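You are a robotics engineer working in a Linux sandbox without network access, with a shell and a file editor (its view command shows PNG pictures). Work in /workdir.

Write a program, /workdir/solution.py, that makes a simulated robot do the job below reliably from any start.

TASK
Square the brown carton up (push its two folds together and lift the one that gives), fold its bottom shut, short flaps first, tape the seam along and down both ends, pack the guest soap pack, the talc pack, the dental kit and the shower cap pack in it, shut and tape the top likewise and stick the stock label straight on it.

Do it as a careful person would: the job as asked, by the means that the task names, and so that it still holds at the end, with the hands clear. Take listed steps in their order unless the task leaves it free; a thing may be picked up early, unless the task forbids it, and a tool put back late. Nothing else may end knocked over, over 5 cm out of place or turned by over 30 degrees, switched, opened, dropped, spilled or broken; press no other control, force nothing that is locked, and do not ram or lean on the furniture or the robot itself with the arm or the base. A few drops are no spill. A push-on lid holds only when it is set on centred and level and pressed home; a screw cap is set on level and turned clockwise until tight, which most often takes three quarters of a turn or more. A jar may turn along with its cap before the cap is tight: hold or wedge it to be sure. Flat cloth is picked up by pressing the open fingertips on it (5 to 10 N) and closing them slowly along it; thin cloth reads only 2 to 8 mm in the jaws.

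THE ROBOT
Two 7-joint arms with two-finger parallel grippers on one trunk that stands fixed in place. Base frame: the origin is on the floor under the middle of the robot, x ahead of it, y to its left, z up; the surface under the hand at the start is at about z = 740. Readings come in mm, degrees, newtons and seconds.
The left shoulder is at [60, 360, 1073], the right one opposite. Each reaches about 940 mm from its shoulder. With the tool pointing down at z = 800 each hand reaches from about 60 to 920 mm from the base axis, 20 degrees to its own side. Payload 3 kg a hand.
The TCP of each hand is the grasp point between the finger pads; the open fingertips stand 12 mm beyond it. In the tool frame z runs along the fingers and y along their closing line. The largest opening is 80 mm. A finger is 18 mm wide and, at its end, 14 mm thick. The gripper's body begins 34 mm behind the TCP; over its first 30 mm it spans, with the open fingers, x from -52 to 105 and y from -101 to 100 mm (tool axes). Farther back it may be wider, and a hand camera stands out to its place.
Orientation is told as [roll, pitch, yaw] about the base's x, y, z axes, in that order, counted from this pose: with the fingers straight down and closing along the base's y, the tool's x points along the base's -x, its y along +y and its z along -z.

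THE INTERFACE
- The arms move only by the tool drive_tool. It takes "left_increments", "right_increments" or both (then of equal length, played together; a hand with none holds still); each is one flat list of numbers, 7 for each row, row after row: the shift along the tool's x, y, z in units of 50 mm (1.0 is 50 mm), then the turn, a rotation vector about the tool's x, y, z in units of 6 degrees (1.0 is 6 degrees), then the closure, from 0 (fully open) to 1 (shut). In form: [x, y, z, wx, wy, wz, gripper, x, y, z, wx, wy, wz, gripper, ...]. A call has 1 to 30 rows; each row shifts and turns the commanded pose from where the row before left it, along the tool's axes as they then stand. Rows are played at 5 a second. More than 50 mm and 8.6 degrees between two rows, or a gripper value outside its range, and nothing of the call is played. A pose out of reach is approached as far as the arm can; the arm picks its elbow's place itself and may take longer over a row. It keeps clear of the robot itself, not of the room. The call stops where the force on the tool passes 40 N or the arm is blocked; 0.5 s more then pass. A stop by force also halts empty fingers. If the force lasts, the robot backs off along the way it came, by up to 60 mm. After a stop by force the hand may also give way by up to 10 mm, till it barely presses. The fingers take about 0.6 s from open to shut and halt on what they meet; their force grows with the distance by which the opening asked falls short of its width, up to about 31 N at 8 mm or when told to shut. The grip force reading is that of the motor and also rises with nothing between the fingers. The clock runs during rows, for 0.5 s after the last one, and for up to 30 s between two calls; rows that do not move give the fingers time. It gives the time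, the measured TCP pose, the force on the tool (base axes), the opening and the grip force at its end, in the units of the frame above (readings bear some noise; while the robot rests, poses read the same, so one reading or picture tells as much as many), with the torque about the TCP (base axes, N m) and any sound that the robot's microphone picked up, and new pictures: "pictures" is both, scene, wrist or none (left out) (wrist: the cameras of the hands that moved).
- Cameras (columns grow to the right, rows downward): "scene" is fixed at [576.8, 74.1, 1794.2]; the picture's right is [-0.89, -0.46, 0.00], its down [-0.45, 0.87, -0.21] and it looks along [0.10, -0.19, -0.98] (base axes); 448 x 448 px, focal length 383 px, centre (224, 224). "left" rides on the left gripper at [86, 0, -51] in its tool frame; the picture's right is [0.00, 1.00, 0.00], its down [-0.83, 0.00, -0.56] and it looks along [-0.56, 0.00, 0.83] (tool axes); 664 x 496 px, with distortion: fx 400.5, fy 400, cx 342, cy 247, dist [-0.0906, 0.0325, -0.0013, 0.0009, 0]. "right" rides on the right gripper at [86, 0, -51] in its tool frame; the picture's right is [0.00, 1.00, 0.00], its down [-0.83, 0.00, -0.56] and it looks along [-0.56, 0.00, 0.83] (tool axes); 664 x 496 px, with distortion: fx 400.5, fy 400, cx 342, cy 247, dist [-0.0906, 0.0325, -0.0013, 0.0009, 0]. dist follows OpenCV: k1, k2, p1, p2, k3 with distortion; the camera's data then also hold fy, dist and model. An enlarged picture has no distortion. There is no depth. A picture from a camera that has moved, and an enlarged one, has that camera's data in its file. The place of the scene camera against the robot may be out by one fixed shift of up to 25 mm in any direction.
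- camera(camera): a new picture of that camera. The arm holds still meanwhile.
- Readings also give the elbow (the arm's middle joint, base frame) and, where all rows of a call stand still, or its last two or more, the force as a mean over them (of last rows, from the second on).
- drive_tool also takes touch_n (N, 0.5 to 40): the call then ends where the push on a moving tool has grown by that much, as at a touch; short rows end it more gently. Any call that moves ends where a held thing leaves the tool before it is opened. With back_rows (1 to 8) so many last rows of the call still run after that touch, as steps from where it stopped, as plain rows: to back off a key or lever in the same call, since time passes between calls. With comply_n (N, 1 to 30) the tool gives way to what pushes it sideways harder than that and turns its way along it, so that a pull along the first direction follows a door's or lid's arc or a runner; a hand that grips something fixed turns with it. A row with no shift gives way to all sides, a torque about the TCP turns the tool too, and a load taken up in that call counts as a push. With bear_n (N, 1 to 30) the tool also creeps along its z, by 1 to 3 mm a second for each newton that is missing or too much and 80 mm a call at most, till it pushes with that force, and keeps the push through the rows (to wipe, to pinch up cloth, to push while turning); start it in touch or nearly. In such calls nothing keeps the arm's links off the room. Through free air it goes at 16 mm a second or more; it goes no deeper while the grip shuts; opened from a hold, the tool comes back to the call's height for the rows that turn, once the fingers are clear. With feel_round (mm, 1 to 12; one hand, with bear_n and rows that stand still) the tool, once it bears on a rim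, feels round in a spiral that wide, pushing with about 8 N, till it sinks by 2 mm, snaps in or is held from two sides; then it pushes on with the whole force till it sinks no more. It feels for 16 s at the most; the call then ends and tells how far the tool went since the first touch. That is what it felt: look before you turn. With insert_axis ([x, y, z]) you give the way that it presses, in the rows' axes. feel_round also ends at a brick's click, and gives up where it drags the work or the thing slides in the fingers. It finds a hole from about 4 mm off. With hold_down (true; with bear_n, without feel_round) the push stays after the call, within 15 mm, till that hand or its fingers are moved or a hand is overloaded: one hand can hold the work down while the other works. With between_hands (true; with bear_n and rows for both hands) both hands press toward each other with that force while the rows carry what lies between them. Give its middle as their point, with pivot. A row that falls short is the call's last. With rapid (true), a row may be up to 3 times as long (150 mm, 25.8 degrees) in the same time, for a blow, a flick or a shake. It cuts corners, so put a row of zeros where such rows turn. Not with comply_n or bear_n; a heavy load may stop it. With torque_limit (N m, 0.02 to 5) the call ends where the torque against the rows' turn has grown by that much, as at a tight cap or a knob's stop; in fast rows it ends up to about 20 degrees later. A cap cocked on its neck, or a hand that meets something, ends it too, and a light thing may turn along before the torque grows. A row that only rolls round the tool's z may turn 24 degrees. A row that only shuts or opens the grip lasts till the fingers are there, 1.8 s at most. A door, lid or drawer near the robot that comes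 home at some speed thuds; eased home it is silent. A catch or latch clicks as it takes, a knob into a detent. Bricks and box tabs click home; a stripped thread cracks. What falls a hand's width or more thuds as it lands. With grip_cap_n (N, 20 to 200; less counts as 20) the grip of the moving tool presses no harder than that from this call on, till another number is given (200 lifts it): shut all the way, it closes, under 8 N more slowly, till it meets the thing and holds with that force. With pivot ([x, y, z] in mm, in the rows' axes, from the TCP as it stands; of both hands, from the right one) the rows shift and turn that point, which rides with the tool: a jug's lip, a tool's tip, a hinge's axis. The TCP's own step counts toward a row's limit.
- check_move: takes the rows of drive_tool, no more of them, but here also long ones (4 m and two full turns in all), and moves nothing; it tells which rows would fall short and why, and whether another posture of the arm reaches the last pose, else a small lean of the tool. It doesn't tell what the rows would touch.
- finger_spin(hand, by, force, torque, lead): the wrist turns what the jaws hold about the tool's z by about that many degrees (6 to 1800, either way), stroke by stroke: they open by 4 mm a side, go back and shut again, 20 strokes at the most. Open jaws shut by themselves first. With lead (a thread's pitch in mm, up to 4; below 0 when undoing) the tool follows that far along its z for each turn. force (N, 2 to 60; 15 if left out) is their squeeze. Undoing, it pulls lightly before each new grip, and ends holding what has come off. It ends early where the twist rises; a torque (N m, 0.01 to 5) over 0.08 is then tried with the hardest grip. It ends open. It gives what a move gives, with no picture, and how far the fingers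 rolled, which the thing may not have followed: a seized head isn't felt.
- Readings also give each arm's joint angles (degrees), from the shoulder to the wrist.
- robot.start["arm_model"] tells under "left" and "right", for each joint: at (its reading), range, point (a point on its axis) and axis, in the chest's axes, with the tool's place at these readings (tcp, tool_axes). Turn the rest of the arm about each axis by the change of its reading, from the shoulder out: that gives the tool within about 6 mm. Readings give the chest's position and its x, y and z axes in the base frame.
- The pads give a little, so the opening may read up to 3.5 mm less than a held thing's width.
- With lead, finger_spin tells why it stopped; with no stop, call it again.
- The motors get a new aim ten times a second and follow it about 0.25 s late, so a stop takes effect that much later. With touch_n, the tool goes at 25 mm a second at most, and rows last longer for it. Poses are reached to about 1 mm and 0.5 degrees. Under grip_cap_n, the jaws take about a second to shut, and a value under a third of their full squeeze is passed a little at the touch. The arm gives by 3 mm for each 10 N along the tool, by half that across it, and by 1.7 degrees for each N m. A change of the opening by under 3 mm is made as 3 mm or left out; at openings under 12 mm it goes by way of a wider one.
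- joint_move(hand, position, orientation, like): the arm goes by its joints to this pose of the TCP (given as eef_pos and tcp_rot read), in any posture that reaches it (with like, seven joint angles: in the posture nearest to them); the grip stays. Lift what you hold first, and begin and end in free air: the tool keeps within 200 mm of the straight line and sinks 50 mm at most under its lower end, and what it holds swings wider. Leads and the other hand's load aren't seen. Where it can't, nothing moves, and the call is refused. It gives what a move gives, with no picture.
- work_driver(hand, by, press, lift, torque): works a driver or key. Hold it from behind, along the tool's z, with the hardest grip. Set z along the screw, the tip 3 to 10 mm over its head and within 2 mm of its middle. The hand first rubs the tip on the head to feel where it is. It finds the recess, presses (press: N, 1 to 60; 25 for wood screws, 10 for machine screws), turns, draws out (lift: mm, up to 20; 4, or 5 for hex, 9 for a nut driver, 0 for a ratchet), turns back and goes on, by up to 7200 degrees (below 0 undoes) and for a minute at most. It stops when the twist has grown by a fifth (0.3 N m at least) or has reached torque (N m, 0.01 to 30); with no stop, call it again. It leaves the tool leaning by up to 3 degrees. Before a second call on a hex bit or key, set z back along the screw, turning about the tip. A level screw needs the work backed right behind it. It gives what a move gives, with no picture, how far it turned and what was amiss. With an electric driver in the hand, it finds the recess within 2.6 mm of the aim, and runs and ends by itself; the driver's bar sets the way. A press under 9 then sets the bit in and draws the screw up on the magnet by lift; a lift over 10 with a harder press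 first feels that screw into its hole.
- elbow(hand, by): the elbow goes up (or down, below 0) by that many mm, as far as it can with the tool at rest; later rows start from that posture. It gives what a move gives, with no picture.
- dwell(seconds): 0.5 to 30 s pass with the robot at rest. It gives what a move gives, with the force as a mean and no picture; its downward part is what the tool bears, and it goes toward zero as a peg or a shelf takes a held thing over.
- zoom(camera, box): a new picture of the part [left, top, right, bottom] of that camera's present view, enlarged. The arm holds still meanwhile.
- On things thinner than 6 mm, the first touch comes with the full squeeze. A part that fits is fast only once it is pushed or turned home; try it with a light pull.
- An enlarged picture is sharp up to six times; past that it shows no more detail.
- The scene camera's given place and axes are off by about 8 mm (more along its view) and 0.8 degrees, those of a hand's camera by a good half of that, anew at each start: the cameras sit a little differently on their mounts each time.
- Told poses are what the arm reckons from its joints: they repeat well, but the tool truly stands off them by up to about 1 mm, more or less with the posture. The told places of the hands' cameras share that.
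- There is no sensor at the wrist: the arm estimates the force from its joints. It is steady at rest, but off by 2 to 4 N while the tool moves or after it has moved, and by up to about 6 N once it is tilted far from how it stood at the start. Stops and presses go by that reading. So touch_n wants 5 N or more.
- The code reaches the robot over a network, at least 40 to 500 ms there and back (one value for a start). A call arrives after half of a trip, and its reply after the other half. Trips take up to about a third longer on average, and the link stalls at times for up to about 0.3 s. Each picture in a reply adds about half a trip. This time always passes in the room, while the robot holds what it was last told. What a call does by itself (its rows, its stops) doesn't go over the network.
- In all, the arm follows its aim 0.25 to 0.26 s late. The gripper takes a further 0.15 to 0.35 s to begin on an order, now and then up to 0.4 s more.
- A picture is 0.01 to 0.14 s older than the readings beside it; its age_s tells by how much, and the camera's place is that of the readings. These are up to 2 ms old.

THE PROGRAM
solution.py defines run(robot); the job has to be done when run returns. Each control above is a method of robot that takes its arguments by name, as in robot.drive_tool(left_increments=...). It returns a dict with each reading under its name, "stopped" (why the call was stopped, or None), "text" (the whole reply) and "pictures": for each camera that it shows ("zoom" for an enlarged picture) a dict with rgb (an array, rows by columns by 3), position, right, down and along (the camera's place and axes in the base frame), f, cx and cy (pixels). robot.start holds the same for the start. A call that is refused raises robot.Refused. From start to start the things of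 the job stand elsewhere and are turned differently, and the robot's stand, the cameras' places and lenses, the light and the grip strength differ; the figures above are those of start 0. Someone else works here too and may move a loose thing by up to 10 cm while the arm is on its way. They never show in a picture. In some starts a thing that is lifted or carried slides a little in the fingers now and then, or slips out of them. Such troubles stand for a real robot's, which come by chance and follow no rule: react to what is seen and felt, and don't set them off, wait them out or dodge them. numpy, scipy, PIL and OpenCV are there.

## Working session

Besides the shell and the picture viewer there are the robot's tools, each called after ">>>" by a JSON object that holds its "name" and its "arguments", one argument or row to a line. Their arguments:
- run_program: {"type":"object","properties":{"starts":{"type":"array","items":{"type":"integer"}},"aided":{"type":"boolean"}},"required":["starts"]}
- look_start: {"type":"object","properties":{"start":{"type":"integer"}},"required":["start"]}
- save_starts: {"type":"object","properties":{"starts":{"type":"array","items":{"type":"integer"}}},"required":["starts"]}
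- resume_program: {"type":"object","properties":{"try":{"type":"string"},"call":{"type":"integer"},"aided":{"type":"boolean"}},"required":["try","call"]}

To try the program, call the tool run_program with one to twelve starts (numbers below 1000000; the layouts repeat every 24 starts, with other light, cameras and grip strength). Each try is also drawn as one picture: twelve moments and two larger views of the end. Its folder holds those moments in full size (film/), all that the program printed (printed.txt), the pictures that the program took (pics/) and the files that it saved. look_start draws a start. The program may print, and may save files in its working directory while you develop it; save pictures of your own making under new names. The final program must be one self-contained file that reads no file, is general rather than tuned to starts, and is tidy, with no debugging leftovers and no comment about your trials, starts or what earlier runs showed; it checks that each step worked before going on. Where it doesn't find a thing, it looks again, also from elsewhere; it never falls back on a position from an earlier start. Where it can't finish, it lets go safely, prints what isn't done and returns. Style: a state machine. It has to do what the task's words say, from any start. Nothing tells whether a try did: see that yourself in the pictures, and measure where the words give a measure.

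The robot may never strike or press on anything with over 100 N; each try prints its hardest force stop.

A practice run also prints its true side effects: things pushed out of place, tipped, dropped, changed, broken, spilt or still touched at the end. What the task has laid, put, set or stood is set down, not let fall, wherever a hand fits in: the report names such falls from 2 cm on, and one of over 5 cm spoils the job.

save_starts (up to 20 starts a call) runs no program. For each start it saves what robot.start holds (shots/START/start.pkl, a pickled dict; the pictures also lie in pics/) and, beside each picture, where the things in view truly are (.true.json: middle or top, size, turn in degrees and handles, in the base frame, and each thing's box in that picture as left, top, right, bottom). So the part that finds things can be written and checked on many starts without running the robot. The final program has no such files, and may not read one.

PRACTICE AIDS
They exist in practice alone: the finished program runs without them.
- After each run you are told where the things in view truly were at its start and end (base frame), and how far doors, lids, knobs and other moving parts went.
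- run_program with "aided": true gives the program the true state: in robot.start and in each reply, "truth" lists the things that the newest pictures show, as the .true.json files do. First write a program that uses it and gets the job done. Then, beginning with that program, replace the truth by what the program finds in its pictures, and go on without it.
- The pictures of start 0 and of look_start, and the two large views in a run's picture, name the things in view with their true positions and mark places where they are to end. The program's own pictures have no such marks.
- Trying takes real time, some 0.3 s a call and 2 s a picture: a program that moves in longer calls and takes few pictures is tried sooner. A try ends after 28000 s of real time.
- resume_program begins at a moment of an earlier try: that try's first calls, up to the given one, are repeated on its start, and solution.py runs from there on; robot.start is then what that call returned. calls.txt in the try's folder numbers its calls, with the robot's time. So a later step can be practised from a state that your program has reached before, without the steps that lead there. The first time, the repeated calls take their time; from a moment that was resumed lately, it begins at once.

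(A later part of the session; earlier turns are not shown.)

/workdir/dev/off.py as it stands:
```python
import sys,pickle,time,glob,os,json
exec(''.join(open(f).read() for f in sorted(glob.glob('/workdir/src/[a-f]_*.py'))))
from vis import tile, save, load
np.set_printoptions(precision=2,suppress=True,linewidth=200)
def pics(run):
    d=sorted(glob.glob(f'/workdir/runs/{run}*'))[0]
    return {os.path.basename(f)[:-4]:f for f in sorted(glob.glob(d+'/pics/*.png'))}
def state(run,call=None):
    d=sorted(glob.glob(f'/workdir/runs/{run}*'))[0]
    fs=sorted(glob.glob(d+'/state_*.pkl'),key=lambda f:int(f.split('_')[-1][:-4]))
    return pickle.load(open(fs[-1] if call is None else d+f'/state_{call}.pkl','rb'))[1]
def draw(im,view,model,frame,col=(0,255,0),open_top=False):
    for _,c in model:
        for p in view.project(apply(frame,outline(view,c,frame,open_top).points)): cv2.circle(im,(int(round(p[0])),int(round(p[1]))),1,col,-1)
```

```bash
cd /workdir; cp solution.py dev/final_b.py; rm -rf dev/src_w16a; cp -r src dev/src_w16a; cat runs/098_start104/printed.txt; ls runs/098_start104 runs/098_start104/film; ls runs/098_start104/pics | tail -60; tail -90 runs/098_start104/calls.txt | cut -c1-200
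```

```text
Trouble in clear_space: stopped in row 5 (left hand): the held thing left the tool; the commanded pose is now the measured one
Trouble in tape: the gun has slipped in the fingers
Trouble in recover: stopped in row 10 (right hand): the held thing left the tool; the commanded pose is now the measured one
Trouble in rake_gun: a hand cannot reach its place
Trouble in rake_gun: a hand cannot reach its place
Trouble in rake_gun: the gun's roll is out of sight or out of reach
Trouble in rake_gun: the gun's roll is out of sight or out of reach
Trouble in rake_gun: the gun's roll is out of sight or out of reach
Trouble in rake_gun: the gun's roll is out of sight or out of reach
Not done: shut and tape the bottom; pack the talc pack; pack the guest soap pack; pack the shower cap pack; pack the dental kit; shut and tape the top; stick the label on
runs/098_start104:
calls.txt
film
film.png
pics
printed.txt
solution.py

runs/098_start104/film:
00_0s.png
01_31s.png
02_62s.png
03_86s.png
04_109s.png
05_138s.png
06_193s.png
07_256s.png
08_346s.png
09_433s.png
10_538s.png
11_638s.png
280_left.json
280_left.png
281_right.json
281_right.png
290_right.json
290_right.png
293_left.json
293_left.png
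294_right.json
294_right.png
296_left.json
296_left.png
297_right.json
297_right.png
299_left.json
299_left.png
300_right.json
300_right.png
302_left.json
302_left.png
303_right.json
303_right.png
312_right.json
312_right.png
316_left.json
316_left.png
317_right.json
317_right.png
319_left.json
319_left.png
320_right.json
320_right.png
322_left.json
322_left.png
323_right.json
323_right.png
325_left.json
325_left.png
326_right.json
326_right.png
335_right.json
335_right.png
338_left.json
338_left.png
339_right.json
339_right.png
341_left.json
341_left.png
342_right.json
342_right.png
344_left.json
344_left.png
345_right.json
345_right.png
347_left.json
347_left.png
348_right.json
348_right.png
356_right.json
356_right.png
230 513.4 s drive_tool
231 513.6 s camera
232 514.0 s camera
233 517.6 s drive_tool
234 517.9 s camera
235 518.2 s camera
236 521.6 s drive_tool
237 521.8 s camera
238 522.1 s camera
239 524.7 s drive_tool
240 524.9 s camera
241 525.3 s camera
242 527.4 s drive_tool
243 528.9 s drive_tool
244 530.0 s drive_tool
245 531.3 s drive_tool
246 532.8 s drive_tool
247 533.9 s drive_tool
248 537.6 s drive_tool
249 537.8 s camera
250 539.3 s drive_tool
251 542.6 s drive_tool
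252 542.8 s camera
253 543.1 s camera
254 546.9 s drive_tool
255 547.1 s camera
256 547.5 s camera
257 551.0 s drive_tool
258 551.1 s camera
259 551.4 s camera
260 554.6 s drive_tool
261 554.8 s camera
262 555.2 s camera
263 558.2 s drive_tool
264 559.7 s drive_tool
265 560.8 s drive_tool
266 562.1 s drive_tool
267 563.6 s drive_tool
268 564.7 s drive_tool
269 568.4 s drive_tool
270 568.6 s camera
271 570.4 s drive_tool
272 573.8 s drive_tool
273 576.0 s joint_move
274 576.2 s camera
275 576.5 s camera
276 580.4 s drive_tool
277 580.6 s camera
278 580.9 s camera
279 584.3 s drive_tool
280 584.5 s camera
281 584.8 s camera
282 587.2 s drive_tool
283 587.4 s camera
284 587.7 s camera
285 589.9 s drive_tool
286 591.4 s drive_tool
287 592.5 s drive_tool
288 593.8 s drive_tool
289 595.3 s drive_tool
290 596.4 s drive_tool
291 600.2 s drive_tool
292 600.4 s camera
293 602.0 s drive_tool
294 605.4 s drive_tool
295 605.5 s camera
296 605.9 s camera
297 609.6 s drive_tool
298 609.8 s camera
299 610.1 s camera
300 613.6 s drive_tool
301 613.8 s camera
302 614.1 s camera
303 616.6 s drive_tool
304 616.9 s camera
305 617.2 s camera
306 619.2 s drive_tool
307 620.8 s drive_tool
308 621.9 s drive_tool
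309 623.2 s drive_tool
310 624.8 s drive_tool
311 626.0 s drive_tool
312 629.7 s drive_tool
313 629.9 s camera
314 631.5 s drive_tool
315 633.0 s drive_tool
316 634.2 s drive_tool
317 635.5 s drive_tool
318 637.0 s drive_tool
319 638.1 s drive_tool
```

View /workdir/runs/098_start104/film.png

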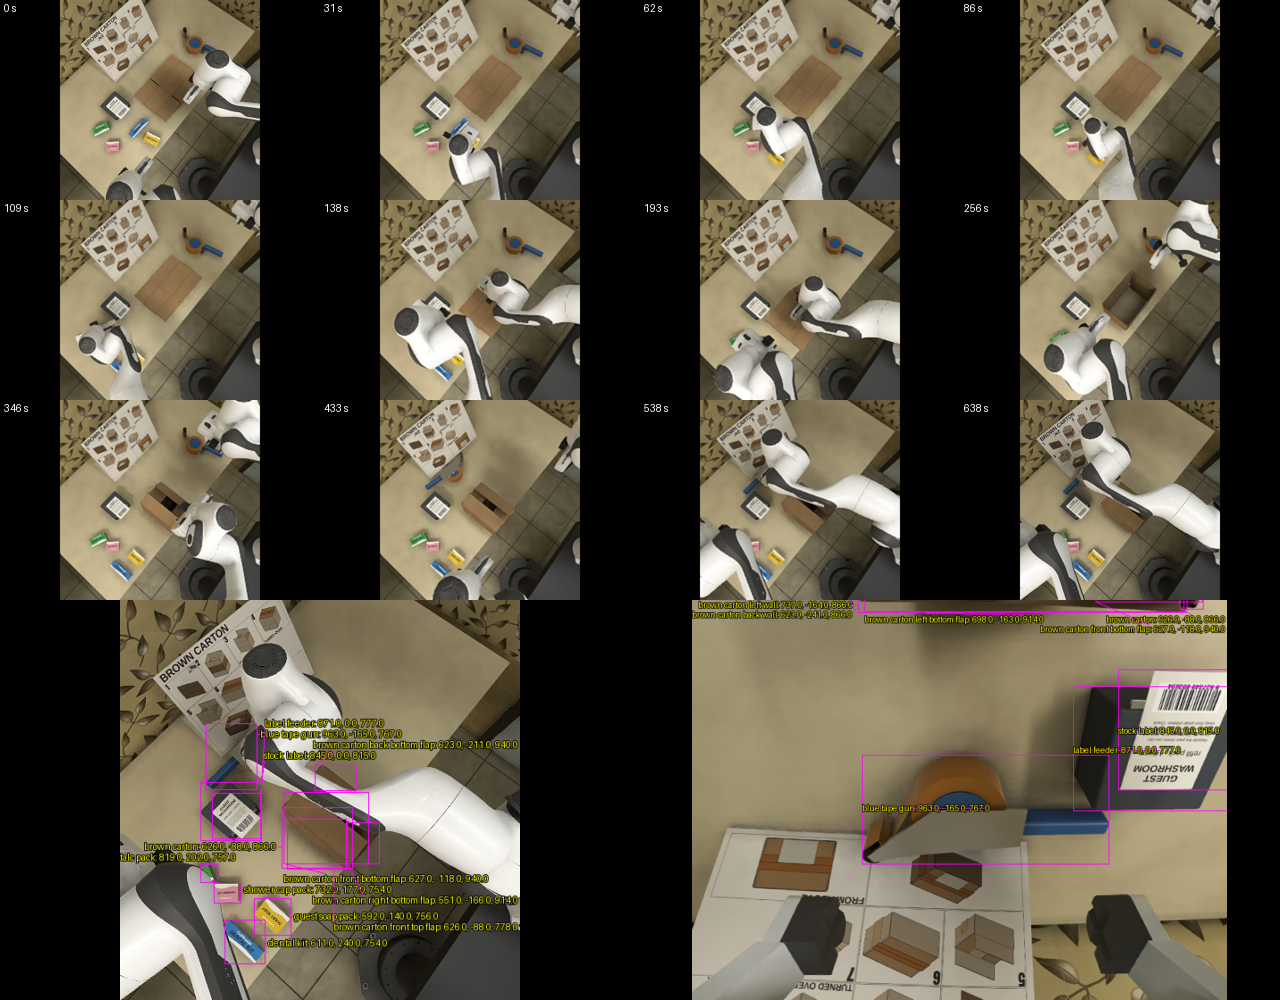

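```bash
cd /workdir/dev; cat proof.py; python3 proof.py 098 103 107 109 138
```

```text
# usage: proof.py RUN start start ... : bottom tape, last packed view, final view
from off import *
run=sys.argv[1]; rows=[]
for st in sys.argv[2:]:
    d=f'/workdir/runs/{run}_start{st}'
    fs=sorted(glob.glob(d+'/pics/*.png'),key=lambda f:int(os.path.basename(f).split('_')[0]))
    num=lambda f:int(os.path.basename(f).split('_')[0])
    pairs=[(a,b) for a,b in zip(fs,fs[1:]) if 'left' in a and 'right' in b and num(b)==num(a)+1 and num(a)>20]
    def share(f,lo,hi,smin):
        im=load(f)['rgb'][90:400,150:520]; h=cv2.cvtColor(np.ascontiguousarray(im),cv2.COLOR_RGB2HSV)
        return ((h[...,0]>=lo)&(h[...,0]<=hi)&(h[...,1]>smin)&(h[...,2]>60)).mean()
    # the tapings are the runs of right-only pictures
    rights=[num(f) for f,g in zip(fs,fs[1:]) if 'right' in f and 'right' in g]
    groups=[]
    for n in rights:
        if groups and not any(groups[-1][-1]<num(a)<n for a,b in pairs): groups[-1].append(n)
        else: groups.append([n])
    groups=[g for g in groups if len(g)>=4]
    after=lambda n:[p for p in pairs if num(p[0])>n][0]
    # the packing: longest gap between tapings
    k=int(np.argmax([b[0]-a[-1] for a,b in zip(groups,groups[1:])]))
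    bottom=after(groups[k][-1])
    mid=[p for p in pairs if groups[k][-1]<num(p[0])<groups[k+1][0]]
    lefts=[num(f) for f,g in zip(fs,fs[1:]) if 'left' in f and 'left' in g and groups[k][-1]<num(f)<groups[k+1][0]]
    packed=after(lefts[-1])
    ims=[]
    for f in (bottom[0],packed[0],packed[1],pairs[-1][0]):
        im=np.ascontiguousarray(load(f)['rgb'][40:420,110:560]); im=cv2.resize(im,None,fx=.72,fy=.72,interpolation=cv2.INTER_AREA)
        cv2.putText(im,f'{st} '+os.path.basename(f)[:-4],(3,14),0,.5,(255,0,0),1); ims.append(im)
    rows+=ims
save(tile(rows,4),'/workdir/dev/m1.png')
```

```bash
cd /workdir; cat src/f_job.py
```

```text
# ---------------------------------------------------------------- the job

def lookout(x, y, z, pitch, yaw):
    return pose([x, y, z], turn(EZ, yaw) @ turn(EY, pitch) @ DOWN)


LOOKOUTS = [{"left": lookout(480, 120, 1130, 8, 0), "right": lookout(480, -480, 1130, 8, 0)},
            {"left": lookout(560, 260, 1100, 0, -90), "right": lookout(560, -620, 1100, 0, 90)},
            {"left": lookout(760, 160, 1080, -8, -90), "right": lookout(760, -440, 1080, -8, 90)},
            {"left": lookout(480, 300, 1130, 8, 0), "right": lookout(620, -600, 1100, 0, 0)},
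            {"left": lookout(620, 0, 1100, 0, 0), "right": lookout(400, -560, 1080, 8, 0)}]
SURE = {"pack": 0.55, "tape gun": 0.55, "label feeder": 0.55, "carton": 0.35, "label": 0.55, "handle": 0.3,
        "side plate": 0.25}
# For each pack: its place across the open carton, the hand's roll there, and the height on which it comes to lie.
PACKING = {"talc pack": (48, 28, 20), "guest soap pack": (-12, -5, 11),
           "shower cap pack": (-4, 0, 40), "dental kit": (-2, 0, 67)}
QUARTER_TURN = pose([0, 0, 0], turn(EZ, -90))
LABEL_HAND = axes([cos(42), 0, -sin(42)], EY)
LABEL_HEIGHT = 75
LABEL_LINE = 36
STEPS = ["square the carton", "shut and tape the bottom", *(f"pack the {name}" for name in PACKS),
         "shut and tape the top", "stick the label on"]
# Where to go on after a state has failed and the hands have let go. Any other state begins again.
AFTER_TROUBLE = {state: check for check, states in {
    "size_up": ("square", "set_walls"), "check_standing": ("stand_up",), "check_short_flaps": ("fold_short",),
    "check_place": ("turn_carton", "shove", "fold_long"), "check_flip": ("flip",), "check_splay": ("splay",),
    "check_gun": ("take_gun", "tape", "fetch_gun", "rake_gun", "turn_gun_over"), "check_pack": ("pack",),
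    "check_label": ("take_label", "lay_label", "smooth_label")}.items() for state in states}
MOST_VISITS = collections.defaultdict(lambda: 6, clear_space=20, pack=12, check_pack=12, check_place=12, check_gun=14,
                                      recover=10)


def flap_point(hand, half, hinge, angle, radius, offset):
    """A point beside the flap on this hand's side: angle is inward from upright, offset is off the outer face."""
    return np.array([0, SIDE[hand] * (half - radius * sin(angle) + offset * cos(angle)),
                     hinge + radius * cos(angle) + offset * sin(angle)])


def backstop(lean, bite, height):
    """The left hand with its fingertips at the flat carton's left fold."""
    return tip_pose([0, 109 - bite, 1.5 + 18 * sin(lean) + height], inward("left", lean, EY), [-9, 0, 12.5])


class Job:
    """The state machine. A state does or checks one step, and returns the name of the next state."""

    def __init__(self, robot):
        self.robot, self.arms = robot, Arms(robot)
        self.table = self.carton = self.gun_place = self.grip = self.failed = None
        self.shape, self.wall_angle, self.squeeze = "flat", 0, 29
        self.bottom_up = self.across = True
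        self.lifted = self.tape_ran = self.smoothed = False
        self.held = {}
        self.moves = 0
        self.to_do = list(STEPS)

    def run(self, state="survey"):
        visits = collections.Counter()
        while state != "done":
            visits[state, len(self.to_do)] += 1
            if visits[state, len(self.to_do)] > MOST_VISITS[state]:
                state = "give_up"
            try:
                state = getattr(self, state)()
            except (Trouble, self.robot.Refused) as trouble:
                print(f"Trouble in {state}: {trouble}")
                self.failed = self.failed if state == "recover" else state
                state = "recover"

    def tick(self, step):
        self.to_do = [other for other in self.to_do if other != step]

    # ------------------------------------------------------------ when a step fails

    def let_go(self, hand):
        """Sets down what the hand holds, opens it and draws it back into free air."""
        arms = self.arms
        arms.aim = {each: arms.at(each) if each == hand else arms.aim[each] for each in HANDS}
        if self.lifted:
            self.lifted = False
            arms.go({each: raised(arms.aim[each], -110) for each in HANDS}, step=5, touch_n=8)
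        if hand in self.held and arms.opening(hand) > 12:
            arms.travel({hand: raised(arms.aim[hand], max(110, TABLE + 240 - arms.aim[hand][2, 3]))}, step=15)
            self.cross_over(hand, raised(self.held[hand], 40))
            self.set_down(hand, self.held[hand])
        self.held.pop(hand, None)
        arms.jaws(min(80, arms.opening(hand) + 12), hand)
        arms.travel({hand: arms.aim[hand] @ pose(-20 * EZ)}, step=8)
        self.rise(hand)

    def recover(self):
        self.let_go("right")
        self.let_go("left")
        return AFTER_TROUBLE.get(self.failed, self.failed)

    def give_up(self):
        for hand in reversed(HANDS):
            with contextlib.suppress(Trouble, self.robot.Refused):
                self.let_go(hand)
        print("Not done:", "; ".join(self.to_do))
        return "done"

    # ------------------------------------------------------------ moves that several steps share

    @property
    def rim(self):
        return 179 if self.bottom_up else 105

    def side_hinges(self, across):
        """How far from the middle, and how high, the upper flaps on the left and right are hinged."""
        return (112, self.rim - 6) if across else (77, self.rim - 2)

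    def carton_box(self):
        if self.shape == "flat":
            return self.carton, (-127, 127), (-260, 110), (-50, 11)
        if self.across:
            return open_carton_box(self.carton)
        return self.carton, (-114, 114), (-79, 79), (-50, self.rim + 45)

    def both(self, function, *arguments):
        """Goals for both hands in the carton's frame: function(hand, *values) for each set of values."""
        return {hand: [self.carton @ function(hand, *values) for values in arguments] for hand in HANDS}

    def between_hands(self):
        """How hard the hands press on what lies between them."""
        return (self.arms.force("left") - self.arms.force("right")) @ self.carton[:3, 1] / 2

    def rise(self, *hands):
        aim = self.arms.aim
        self.arms.travel({hand: raised(aim[hand], lack(aim[hand][2, 3], TABLE + 290)) for hand in hands})

    def make_way(self):
        """Takes the right arm aside, so that the left one can reach over the carton."""
        self.arms.travel({"right": self.carton @ pose([0, -330, 316], inward("right", 0, -EY))})
        self.arms.settle("right", 70)

    def cross_over(self, hand, goal, **options):
        """Takes a hand to a goal by way of a height at which it clears all that stands on the table."""
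        height = TABLE + (135 if self.shape == "flat" else 235 if hand == "left" else 280)
        start = self.arms.aim[hand]
        vias = [raised(T, lack(T[2, 3], height)) for T in (start, goal)]
        upright = distance(start[None, :3, 3], goal) < 30 and gap(start, goal)[1] < 15
        self.arms.travel({hand: goal if upright else vias + [goal]}, **options)

    def pick(self, hand, grasp, opening, width, name, shut_to=0):
        """Comes down on a thing of this width and shuts the fingers on it."""
        arms = self.arms
        arms.go({hand: raised(grasp, 40)}, step=25, jaws=opening, rest=1)
        if arms.go({hand: grasp}, step=8, touch_n=12):
            raise Trouble(f"the fingers met something beside the {name}")
        arms.jaws(shut_to, hand)
        if abs(arms.opening(hand) + 1.5 - width) > 10:
            raise Trouble(f"the {name} is not in the fingers")
        self.held[hand] = grasp

    def set_down(self, hand, goal):
        arms = self.arms
        arms.go({hand: raised(goal, 22)}, step=20)
        arms.go({hand: raised(goal, -4)}, step=4, touch_n=7)
        arms.jaws(50 if hand == "right" else min(80, arms.opening(hand) + 10.5), hand)
        del self.held[hand]
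        arms.travel({hand: raised(goal, 60)}, step=20)

    # ------------------------------------------------------------ looking

    def search(self, kind, finder, views, *hands):
        """Finds a thing in these views, or else in views that these hands take from other places."""
        for poses in LOOKOUTS + [None]:
            *found, score = finder(views)
            if score > SURE[kind]:
                return found
            if poses is None:
                raise Trouble(f"the {kind} is not to be found")
            self.rise(*hands)
            self.arms.travel({hand: poses[hand] for hand in hands}, jaws=80)
            views = self.arms.look(*hands)

    def survey(self):
        """Sets the cameras right, finds the table's edges and all things on it, and chooses the places for the work."""
        arms = self.arms
        pictures = {hand: [] for hand in HANDS}
        for poses in LOOKOUTS[:2]:
            arms.travel(poses, jaws=80)
            for hand in HANDS:
                pictures[hand].append(arms.picture(hand))

        def views_of(*hands):
            return [arms.view(hand, picture) for hand in hands for picture in pictures[hand]]

        def find(kind, finder, *details):
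            return self.search(kind, lambda others: finder(others, table.front, *details), views, *HANDS)

        for hand in HANDS:
            arms.mount[hand], arms.table_tone[hand] = find_mount(pictures[hand]), 0.0
            arms.table_tone[hand] = find_table_tone(views_of(hand))
        views = views_of(*HANDS)
        front = 280 + find_table_edge(views, np.array([280, -650, TABLE]), EX, 950)
        left_end = 600 - find_table_edge(views, np.array([front + 20, 600, TABLE]), -EY, 300)
        table = self.table = Table(front, left_end)
        self.carton, = find("carton", find_flat_carton)
        table.gun = self.gun_place = find("tape gun", find_gun)[0]
        table.feeder, = find("label feeder", find_feeder)
        table.packs = {name: tuple(find("pack", find_pack, name)) for name in PACKS}
        models = [(FLAT_CARTON, self.carton), (GUN, table.gun)]
        models += [(pack_model(name, size), frame) for name, (frame, size) in table.packs.items()]
        for hand in HANDS:
            arms.mount[hand] = arms.mount[hand] @ find_squint(sightings(views_of(hand), models))
        table.choose_places(self.carton)
        return "clear_space"

    def watch_carton(self):
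        """Brings the hands to where their cameras see the carton from its two sides, and takes their pictures."""
        def hand_at(hand):
            middle = -75 if self.shape == "flat" else 0
            return pose([0, middle + SIDE[hand] * 206, 316], inward(hand, 11, SIDE[hand] * EY))

        self.arms.travel(self.both(hand_at, ()), jaws=80)
        self.arms.settle("left", 50)
        return self.arms.look(*HANDS)

    def fit_carton(self, views):
        """The carton's frame, the angle of its walls and the score, in the shapes that it can have now."""
        if self.shape in ("open", "shut"):
            models = {90: [(["card"], block(*((157, 227) if self.across else (227, 157)), self.rim))]}
        else:
            models = {angle: tube_model(angle) for angle in ([0] if self.shape == "flat" else WALL_ANGLES)}
        fits = []
        for (angle, model), (reach, swing, doubt) in itertools.product(models.items(), ((18, 8, 0), (120, 24, 0.05))):
            frame, score = fit(views, model, [self.carton], reach, swing, self.shape == "open")
            fits.append((frame, angle, score - doubt))
        return max(fits, key=lambda found: found[-1])

    def find_carton(self):
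        """Measures where the carton is, and returns the left and the right camera's view of it."""
        for _ in range(3):
            views = self.watch_carton()
            frame, self.wall_angle = self.search("carton", self.fit_carton, views, *HANDS)
            moved, self.carton = gap(frame, self.carton)[0], frame
            if moved < 30:
                break
        return views

    def flap_edges(self, views, low, high):
        """How plainly the flaps on the left and right both show their free edges at an angle in this range."""
        half, hinge = self.side_hinges(self.across)
        edge = Edges([[(-60, 0, 0), (60, 0, 0)]])
        strengths = []
        for hand, view in zip(HANDS, views):
            middles = np.array([flap_point(hand, half, hinge, angle, 74, 0) for angle in range(low, high + 1, 2)])
            step, _ = view.steps(apply(self.carton, middles[:, None] + edge.points), self.carton[:3, 0], 3)
            strengths.append(np.median(np.linalg.norm(step, axis=-1), axis=1).max())
        return min(strengths)

    def shows(self, views, colour, xs, ys, height):
        """The share of a level patch in the carton's frame that shows this colour."""
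        points = grid(np.linspace(*xs, 30), np.linspace(*ys, 30), [height])
        return colour_share(views, apply(self.carton, points), colour)

    # ------------------------------------------------------------ packs

    def approach_pack(self, name, plan):
        """Brings the left hand over a pack and looks at it from there, till it lies where plan() took it to be."""
        arms, table = self.arms, self.table

        def find(views):
            for view in views:
                view.hide(apply(table.feeder, grid((-60, 0), (-42, 42), [LABEL_HEIGHT])))
            return find_pack(views, table.front, name, frame)

        for _ in range(4):
            frame, size = table.packs[name]
            steps = plan()
            if steps is None:
                return None
            hover = raised(frame @ steps[0], 110)
            self.cross_over("left", hover, jaws=80)
            seen, lying = self.search("pack", find, arms.look("left"), "left")
            half_turns = round(wrap(yaw_of(seen) - yaw_of(frame)) / 180)
            seen = seen @ pose([0, 0, 0], turn(EZ, 180 * half_turns))
            table.packs[name] = seen, lying
            if lying == size and max(gap(seen, frame)) < 10:
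                if gap(arms.aim["left"], hover)[0] > 60:
                    self.cross_over("left", hover)
                return steps
        raise Trouble(f"the {name} does not lie still")

    def take_pack(self, name, grasp, opening):
        frame, size = self.table.packs[name]
        self.pick("left", frame @ grasp, opening, size[1], name)

    def park(self, name):
        """Carries a pack to a free place, if it can be grasped. Tells whether it could."""
        table = self.table
        steps = self.approach_pack(name, lambda: table.parking(name, self.carton_box()))
        if steps:
            grasp, opening, place = steps
            self.take_pack(name, grasp, opening)
            self.cross_over("left", raised(place @ grasp, 40))
            self.set_down("left", place @ grasp)
            table.packs[name] = place, table.packs[name][1]
        return bool(steps)

    def slide(self, name):
        """Draws a pack into the open with the fingertips on its top, if there is a way. Tells whether there is."""
< truncated lines 307-664 >
...5, "gun's handle", shut_to)

    def take_gun(self):
        """Takes the gun by its handle, with a finger against the roll: so it does not twist in the grip."""
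        arms, table, rested, self.tape_ran = self.arms, self.table, self.table.gun, False
        self.look_at_gun()
        steps = table.fetching(table.gun, self.carton_box())
        if table.gun_upturned or steps is None or gap(steps[0], gun_grasp())[1] > 90:
            raise Trouble("the tape gun cannot be taken as it lies")
        if max(gap(table.gun, rested)) > 15:
            self.gun_place = table.gun
        self.grasp_gun(table.gun @ steps[0])
        self.grip = shifted(steps[0], 9.5 * EX)
        arms.jaws(27, "right")
        arms.go({"right": table.gun @ shifted(self.grip, 5 * EX)}, step=3, rest=1)
        arms.jaws(0, "right")
        return "tape"

    def station(self, gun):
        """A frame of the lying gun as the arguments of gun_pose."""
        local = inverse(self.carton) @ gun
        x, y, z = apply(local, ROLLER)
        return x, z, -yaw_of(local), y, 0

    def swing(self, *stations):
        """Carries the gun through these stations, low over the table and clear of the board and the carton."""
        shape, way = np.vstack([GUN_SHAPE, apply(self.grip, HAND_SHAPE)]), []
        for station in np.vstack([np.linspace(a, b, 16) for a, b in zip(stations, stations[1:])]):
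            T = self.carton @ gun_pose(*station)
            T = raised(T, lack(apply(T, shape)[:, 2].min(), TABLE + 18))
            T = shifted(T, -lack(room(apply(T, shape), *self.table.board), 4) * EX)
            while room(apply(T, shape), *self.carton_box()) < 10:
                T = shifted(T, -5 * self.carton[:3, 1])
            way.append(T @ self.grip)
        self.arms.travel({"right": way})

    def measure_grip(self):
        """Looks how the gun truly sits in the fingers: its own weight and each push may shift it there."""
        view, gun = *self.arms.look("right"), self.arms.at("right") @ inverse(self.grip)
        slip, handle_score = find_slip(view, gun)
        slide, plate_score = find_slide(view, gun @ slip)
        plate_in_sight = gap(self.grip, gun_grasp())[1] < 6
        if handle_score < SURE["handle"] or (plate_in_sight and plate_score < SURE["side plate"]):
            raise Trouble("the gun has slipped in the fingers")
        self.grip = inverse(slip @ pose(slide * EX)) @ self.grip
        self.held["right"] = self.table.gun @ self.grip
        if self.grip[2, 3] > gun_grasp()[2, 3] + 10:
            raise Trouble("the gun has slid to the fingertips")

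    def weak_grip(self):
        return self.arms.now["right_grip_force"] < 28

    def roller(self, x, height, pitch):
        return self.carton @ gun_pose(x, self.rim + height, pitch) @ self.grip

    def roll(self, *stations, step):
        self.arms.go({"right": [self.roller(*station) for station in stations]}, step=step, spin=3, rest=2)

    def tape_wall(self, end, pitch, first, last):
        """Rolls the tape onto the far (1) or near (-1) end wall between two heights, and tells whether it ran whole.

        The tape is heard as it sticks. In a weak grip the gun twists under the push, so the hand has to go farther.
        """
        arms = self.arms

        def push(depth, height):
            """Aims the roller so deep into the wall, and tells how often the tape was heard meanwhile."""
            earlier = arms.heard.count("rip")
            self.roll((end * (124 - depth), height, pitch + end * max(depth, 0) / 3), step=3)
            return arms.heard.count("rip") - earlier

        self.measure_grip()
        push(-10, first)
        idle, give = arms.force("left"), 4 if self.weak_grip() else 0
        touch = next((depth for depth in range(-2, 23, 2) if push(depth, first)), None)
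        if touch is None:
            raise Trouble("the tape does not stick to the carton")
        for depth in range(touch + 2, touch + 5 + give, 2):
            push(depth, first)
            if end * (idle - arms.force("left")) @ self.carton[:3, 0] > 2:
                break
        stuck = arms.heard.count("rip")
        for depth in range(depth + give, depth + give + 11, 2):
            if push(depth, last):
                push(depth + give / 2, last)
                return arms.heard.partition("snap")[0].count("rip") > stuck
        raise Trouble("the tape does not run along the wall")

    def cut_tape(self):
        """Tips the gun about its roller till the blade meets the near wall, draws it back and tells its pitch."""
        arms = self.arms
        x, _, z = apply(inverse(self.carton) @ arms.aim["right"] @ inverse(self.grip), ROLLER)
        arms.heard = ""
        for pitch in range(40, 61, 4):
            x += 0.7 if self.weak_grip() else 0
            self.roll((x, z - self.rim, pitch), step=4)
            if "snap" in arms.heard:
                break
        self.roll((-148, -LEG, pitch), step=8)
        return pitch

    def tape(self):
        """Rolls the tape up the far end, along the seam and down the near end, and cuts it there."""
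        arms, roller, roll = self.arms, self.roller, self.roll

        def side_hold(height):
            return self.carton @ tip_pose([21, 55, self.rim + height], inward("left", 45, EY), [0, 0, 4])

        self.swing(self.station(self.table.gun), (150, 0, 90, -390, 30), (145, self.rim - LEG, 90, -125, 90))
        arms.travel({"right": roller(140, -LEG, 90)}, step=30)
        self.tape_wall(1, 90, -LEG, -18)
        arms.heard = ""
        roll((134, -18, 90), (134, 8, 90), (122, 20, 85), (104, 20, 80), step=6)
        self.measure_grip()
        top = -arms.press("right", lambda depth: roller(104, -depth, 80), -EZ, 11, 2.2, -18, 4)
        roll((31, top, 80), step=8)
        start = arms.aim["left"]
        arms.go({"left": [shifted(start, (-10, 0, 40)), shifted(start, (-10, 150, 80)),
                          shifted(side_hold(39), (0, 40, 20)), side_hold(24)]}, jaws=80)
        arms.press("left", lambda depth: side_hold(-depth), -EZ, 12, 4, -15, 2)
        roll((-19, top, 75), (-60, top, 65), (-102, top + 1, 55), step=8)
        pitches, sag = ((24, 28, 33, 38), 7) if self.weak_grip() else ((33, 38), 0)
        pitch = min(pitches, key=lambda pitch: cramping(self.carton, self.rim, pitch))
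        roll((-106, 19, 48), (-124, 17, 38), (-135, 2, max(33, pitch)), (-135, sag - 21, pitch), step=6)
        self.tape_ran = self.tape_wall(-1, pitch, sag - 21, sag - LEG)
        pitch = self.cut_tape()
        arms.travel({"left": [raised(arms.aim["left"], 40), shifted(arms.aim["left"], (0, 170, 110))]})
        beside = -148, self.rim - LEG, pitch, -140, 90
        arms.travel({"right": self.carton @ gun_pose(*beside) @ self.grip}, step=30)
        self.measure_grip()
        self.swing(beside, self.station(self.table.gun))
        self.set_down("right", self.table.gun @ self.grip)
        return "check_gun"

    def check_gun(self):
        """Looks whether the gun lies in its place, and if not, how to get it there."""
        table = self.table
        try:
            self.look_at_gun()
        except Trouble:
            return "rake_gun"
        length, angle = gap(table.gun, self.gun_place)
        if length < 25 and angle < 15 and not table.gun_upturned:
            return "check_tape"
        if table.gun_room([table.gun], self.carton_box()) < 5:
            return "rake_gun"
        return "turn_gun_over" if table.gun_upturned else "fetch_gun"

    def fetch_gun(self):
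        """Carries a gun that has fallen back to its place; just over the table, if nothing is in the way."""
        table = self.table
        steps = table.fetching(self.gun_place, self.carton_box())
        if steps is None:
            return "rake_gun"
        grip, goal = steps
        start, end = table.gun @ grip, goal @ grip
        way = glide(start, end, "right")
        free = table.gun_room([way(share) @ inverse(grip) for share in np.linspace(0, 1, 20)], self.carton_box()) > 5
        self.grasp_gun(start)
        self.arms.travel({"right": [raised(T, 18 if free else self.rim + 70) for T in (start, end)]}, step=25)
        self.set_down("right", end)
        table.gun = goal
        return "check_gun"

    def turn_gun_over(self):
        """Turns the gun end over end by its handle, which pivots in a light grip while the nose rests on the table."""
        arms, table = self.arms, self.table
        steps = table.turning_over(self.gun_place, self.carton_box())
        if steps is None:
            return "rake_gun"
        up, over, down = steps
        self.grasp_gun(up[0], 19.5)
        arms.go({"right": up}, step=20)
        arms.jaws(0, "right")
        table.gun = self.gun_place
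        arms.go({"right": over[:2]}, step=20, spin=6, exact=False)
        arms.go({"right": over[2]}, step=8)
        arms.jaws(19.5, "right")
        arms.go({"right": down}, step=20)
        arms.jaws(56, "right")
        del self.held["right"]
        arms.travel({"right": raised(down[-1], 100)})
        return "check_gun"

    def rake_gun(self):
        """Draws a gun that lies hemmed in, or leans on something, into the open with the fingertips on its roll."""
        arms, table = self.arms, self.table
        self.rise(*HANDS)
        views = self.find_carton()
        for poses in LOOKOUTS[:3]:
            arms.travel(poses)
            views += arms.look(*HANDS)
        spots = grid(np.arange(table.front, table.front + 520, 8), np.arange(-900, 200, 8), [0])
        roll = find_roll(views, spots + np.outer(np.arange(15, 250, 8) + TABLE, EZ)[:, None])
        steps = None if roll is None else table.raking(roll + 20 * EZ, self.carton_box())
        if steps is None:
            raise Trouble("the gun's roll is out of sight or out of reach")
        self.cross_over("right", raised(steps[0], 60), jaws=0)
        if not arms.go({"right": raised(steps[0], TABLE - 10 - roll[2])}, step=5, touch_n=8):
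            raise Trouble("the fingers have missed the gun's roll")
        side = self.carton[1, 3]
        spots = [(roll[0], min(roll[1], side - 260)), (table.front + 130, max(-700, min(roll[1] - 120, side - 400)))]
        way = [shifted(arms.aim["right"], (x - roll[0], y - roll[1], 0)) for x, y in spots]
        arms.go({"right": way}, step=10, exact=False, bear_n=9)
        arms.aim["right"] = arms.at("right")
        self.rise("right")
        table.gun = on_table(*spots[1], -90)
        return "check_gun"

    def check_tape(self):
        self.shape = "shut" if self.tape_ran and not self.bottom_up else "open"
        views = self.find_carton()
        if not self.tape_ran or self.shows(views, "orange", (-105, 105), (-8, 8), self.rim) < 0.75:
            return "check_place"
        self.tick("shut and tape the bottom" if self.bottom_up else "shut and tape the top")
        return "flip" if self.bottom_up else "take_label"

    # ------------------------------------------------------------ label

    def take_label(self):
        """Peels the label off the feeder by its free end."""
        arms, table = self.arms, self.table
        self.make_way()

        def at_feeder(*stations):
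            return {"left": [table.feeder @ pose([x, 0, LABEL_HEIGHT + z], LABEL_HAND) for x, z in stations]}

        for _ in range(4):
            arms.travel(at_feeder((-120, 150), (-120, 70)), jaws=80)
            hover = arms.aim["left"]
            seen, = self.search("label feeder", lambda views: find_feeder(views, table.front, table.feeder),
                                arms.look("left"), "left")
            moved, table.feeder = max(gap(seen, table.feeder)), seen
            if moved < 15 and arms.aim["left"] is hover:
                break
        arms.go(at_feeder((-80, 4)), step=20, jaws=36)
        if arms.go(at_feeder((-54, 4)), step=8, rest=1, touch_n=10):
            raise Trouble("the fingers met something in front of the label")
        arms.go(at_feeder((-48, 14)), step=3, jaws=16, rest=1)
        arms.go(at_feeder((-41, 19)), step=3, rest=1)
        arms.jaws(0, "left")
        arms.travel(at_feeder((-36, 30), (-28, 45), (-15, 65), (0, 85), (0, 110), (-20, 150)), step=6)
        arms.travel(at_feeder((-100, 150)), step=15)
        bed = apply(table.feeder, grid(range(0, 50, 3), range(-10, 35, 3), [LABEL_HEIGHT]))
        if colour_share(arms.look("left"), bed, "white", "light") > 0.7:
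            raise Trouble("the label is still on the feeder")
        return "lay_label"

    def lay_label(self):
        """Bends the label onto the carton beside the seam; the right hand holds it there while the left lets go."""
        arms = self.arms

        def at_carton(*stations):
            return {"left": [self.carton @ pose([x, LABEL_LINE, self.rim + 1.5 + z], LABEL_HAND) for x, z in stations]}

        def thumb(height, away=0):
            rotation = turn(EZ, 20) @ inward("right", 50, EZ)
            return self.carton @ tip_pose([34, LABEL_LINE - 15 - away, self.rim + height], rotation, [-9, 0, 12.5])

        arms.travel(at_carton((-5, 130)), step=25)
        arms.go(at_carton((-5, 82), (-12, 70), (-22, 55), (-31, 38), (-37, 27)), step=4, rest=2)
        arms.travel({"right": [thumb(120, 120), thumb(25, 40), thumb(15)]}, jaws=6)
        arms.press("right", lambda depth: thumb(-depth), -EZ, 9, 4, -6, 8)
        arms.go(at_carton((-35, 27)), jaws=9, rest=3)
        arms.go(at_carton((-50, 27)), step=3, rest=2)
        arms.go(at_carton((-85, 30)), step=5)
        arms.travel(at_carton((-85, 120)))
        arms.travel({"right": [thumb(25), thumb(150, 150)]})
        return "smooth_label"

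    def smooth_label(self):
        """Presses the label down with the fingertips, from end to end."""
        arms = self.arms

        def tips(x, height):
            rotation = axes([sin(12), 0, -cos(12)], -EX)
            return self.carton @ tip_pose([x, LABEL_LINE, self.rim + height], rotation, [9, 0, 12.5])

        self.make_way()
        arms.travel({"left": tips(40, 60)}, jaws=26)
        depth = arms.press("left", lambda depth: tips(40, -depth), -EZ, 8, 3, -8, 8)
        arms.go({"left": [tips(x, height) for x in (20, 0, -20, -42) for height in (6, -depth, -depth, 6)]}, step=3.5)
        arms.travel({"left": tips(-42, 100)})
        self.smoothed = True
        return "check_label"

    def check_label(self):
        views = self.find_carton()
        label = [(["white"], grid((-57, 57), (-38, 38), [self.rim]))]
        frame, score = fit(views, label, [self.carton @ pose(LABEL_LINE * EY)], 30, 20)
        if score < SURE["label"]:
            self.smoothed = False
            return "take_label"
        if not self.smoothed:
            return "smooth_label"
        if gap(frame, self.carton)[1] > 8:
            print("The label is stuck on askew.")
            return "give_up"
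        self.tick("stick the label on")
        return "done"


def run(robot):
    Job(robot).run()
```

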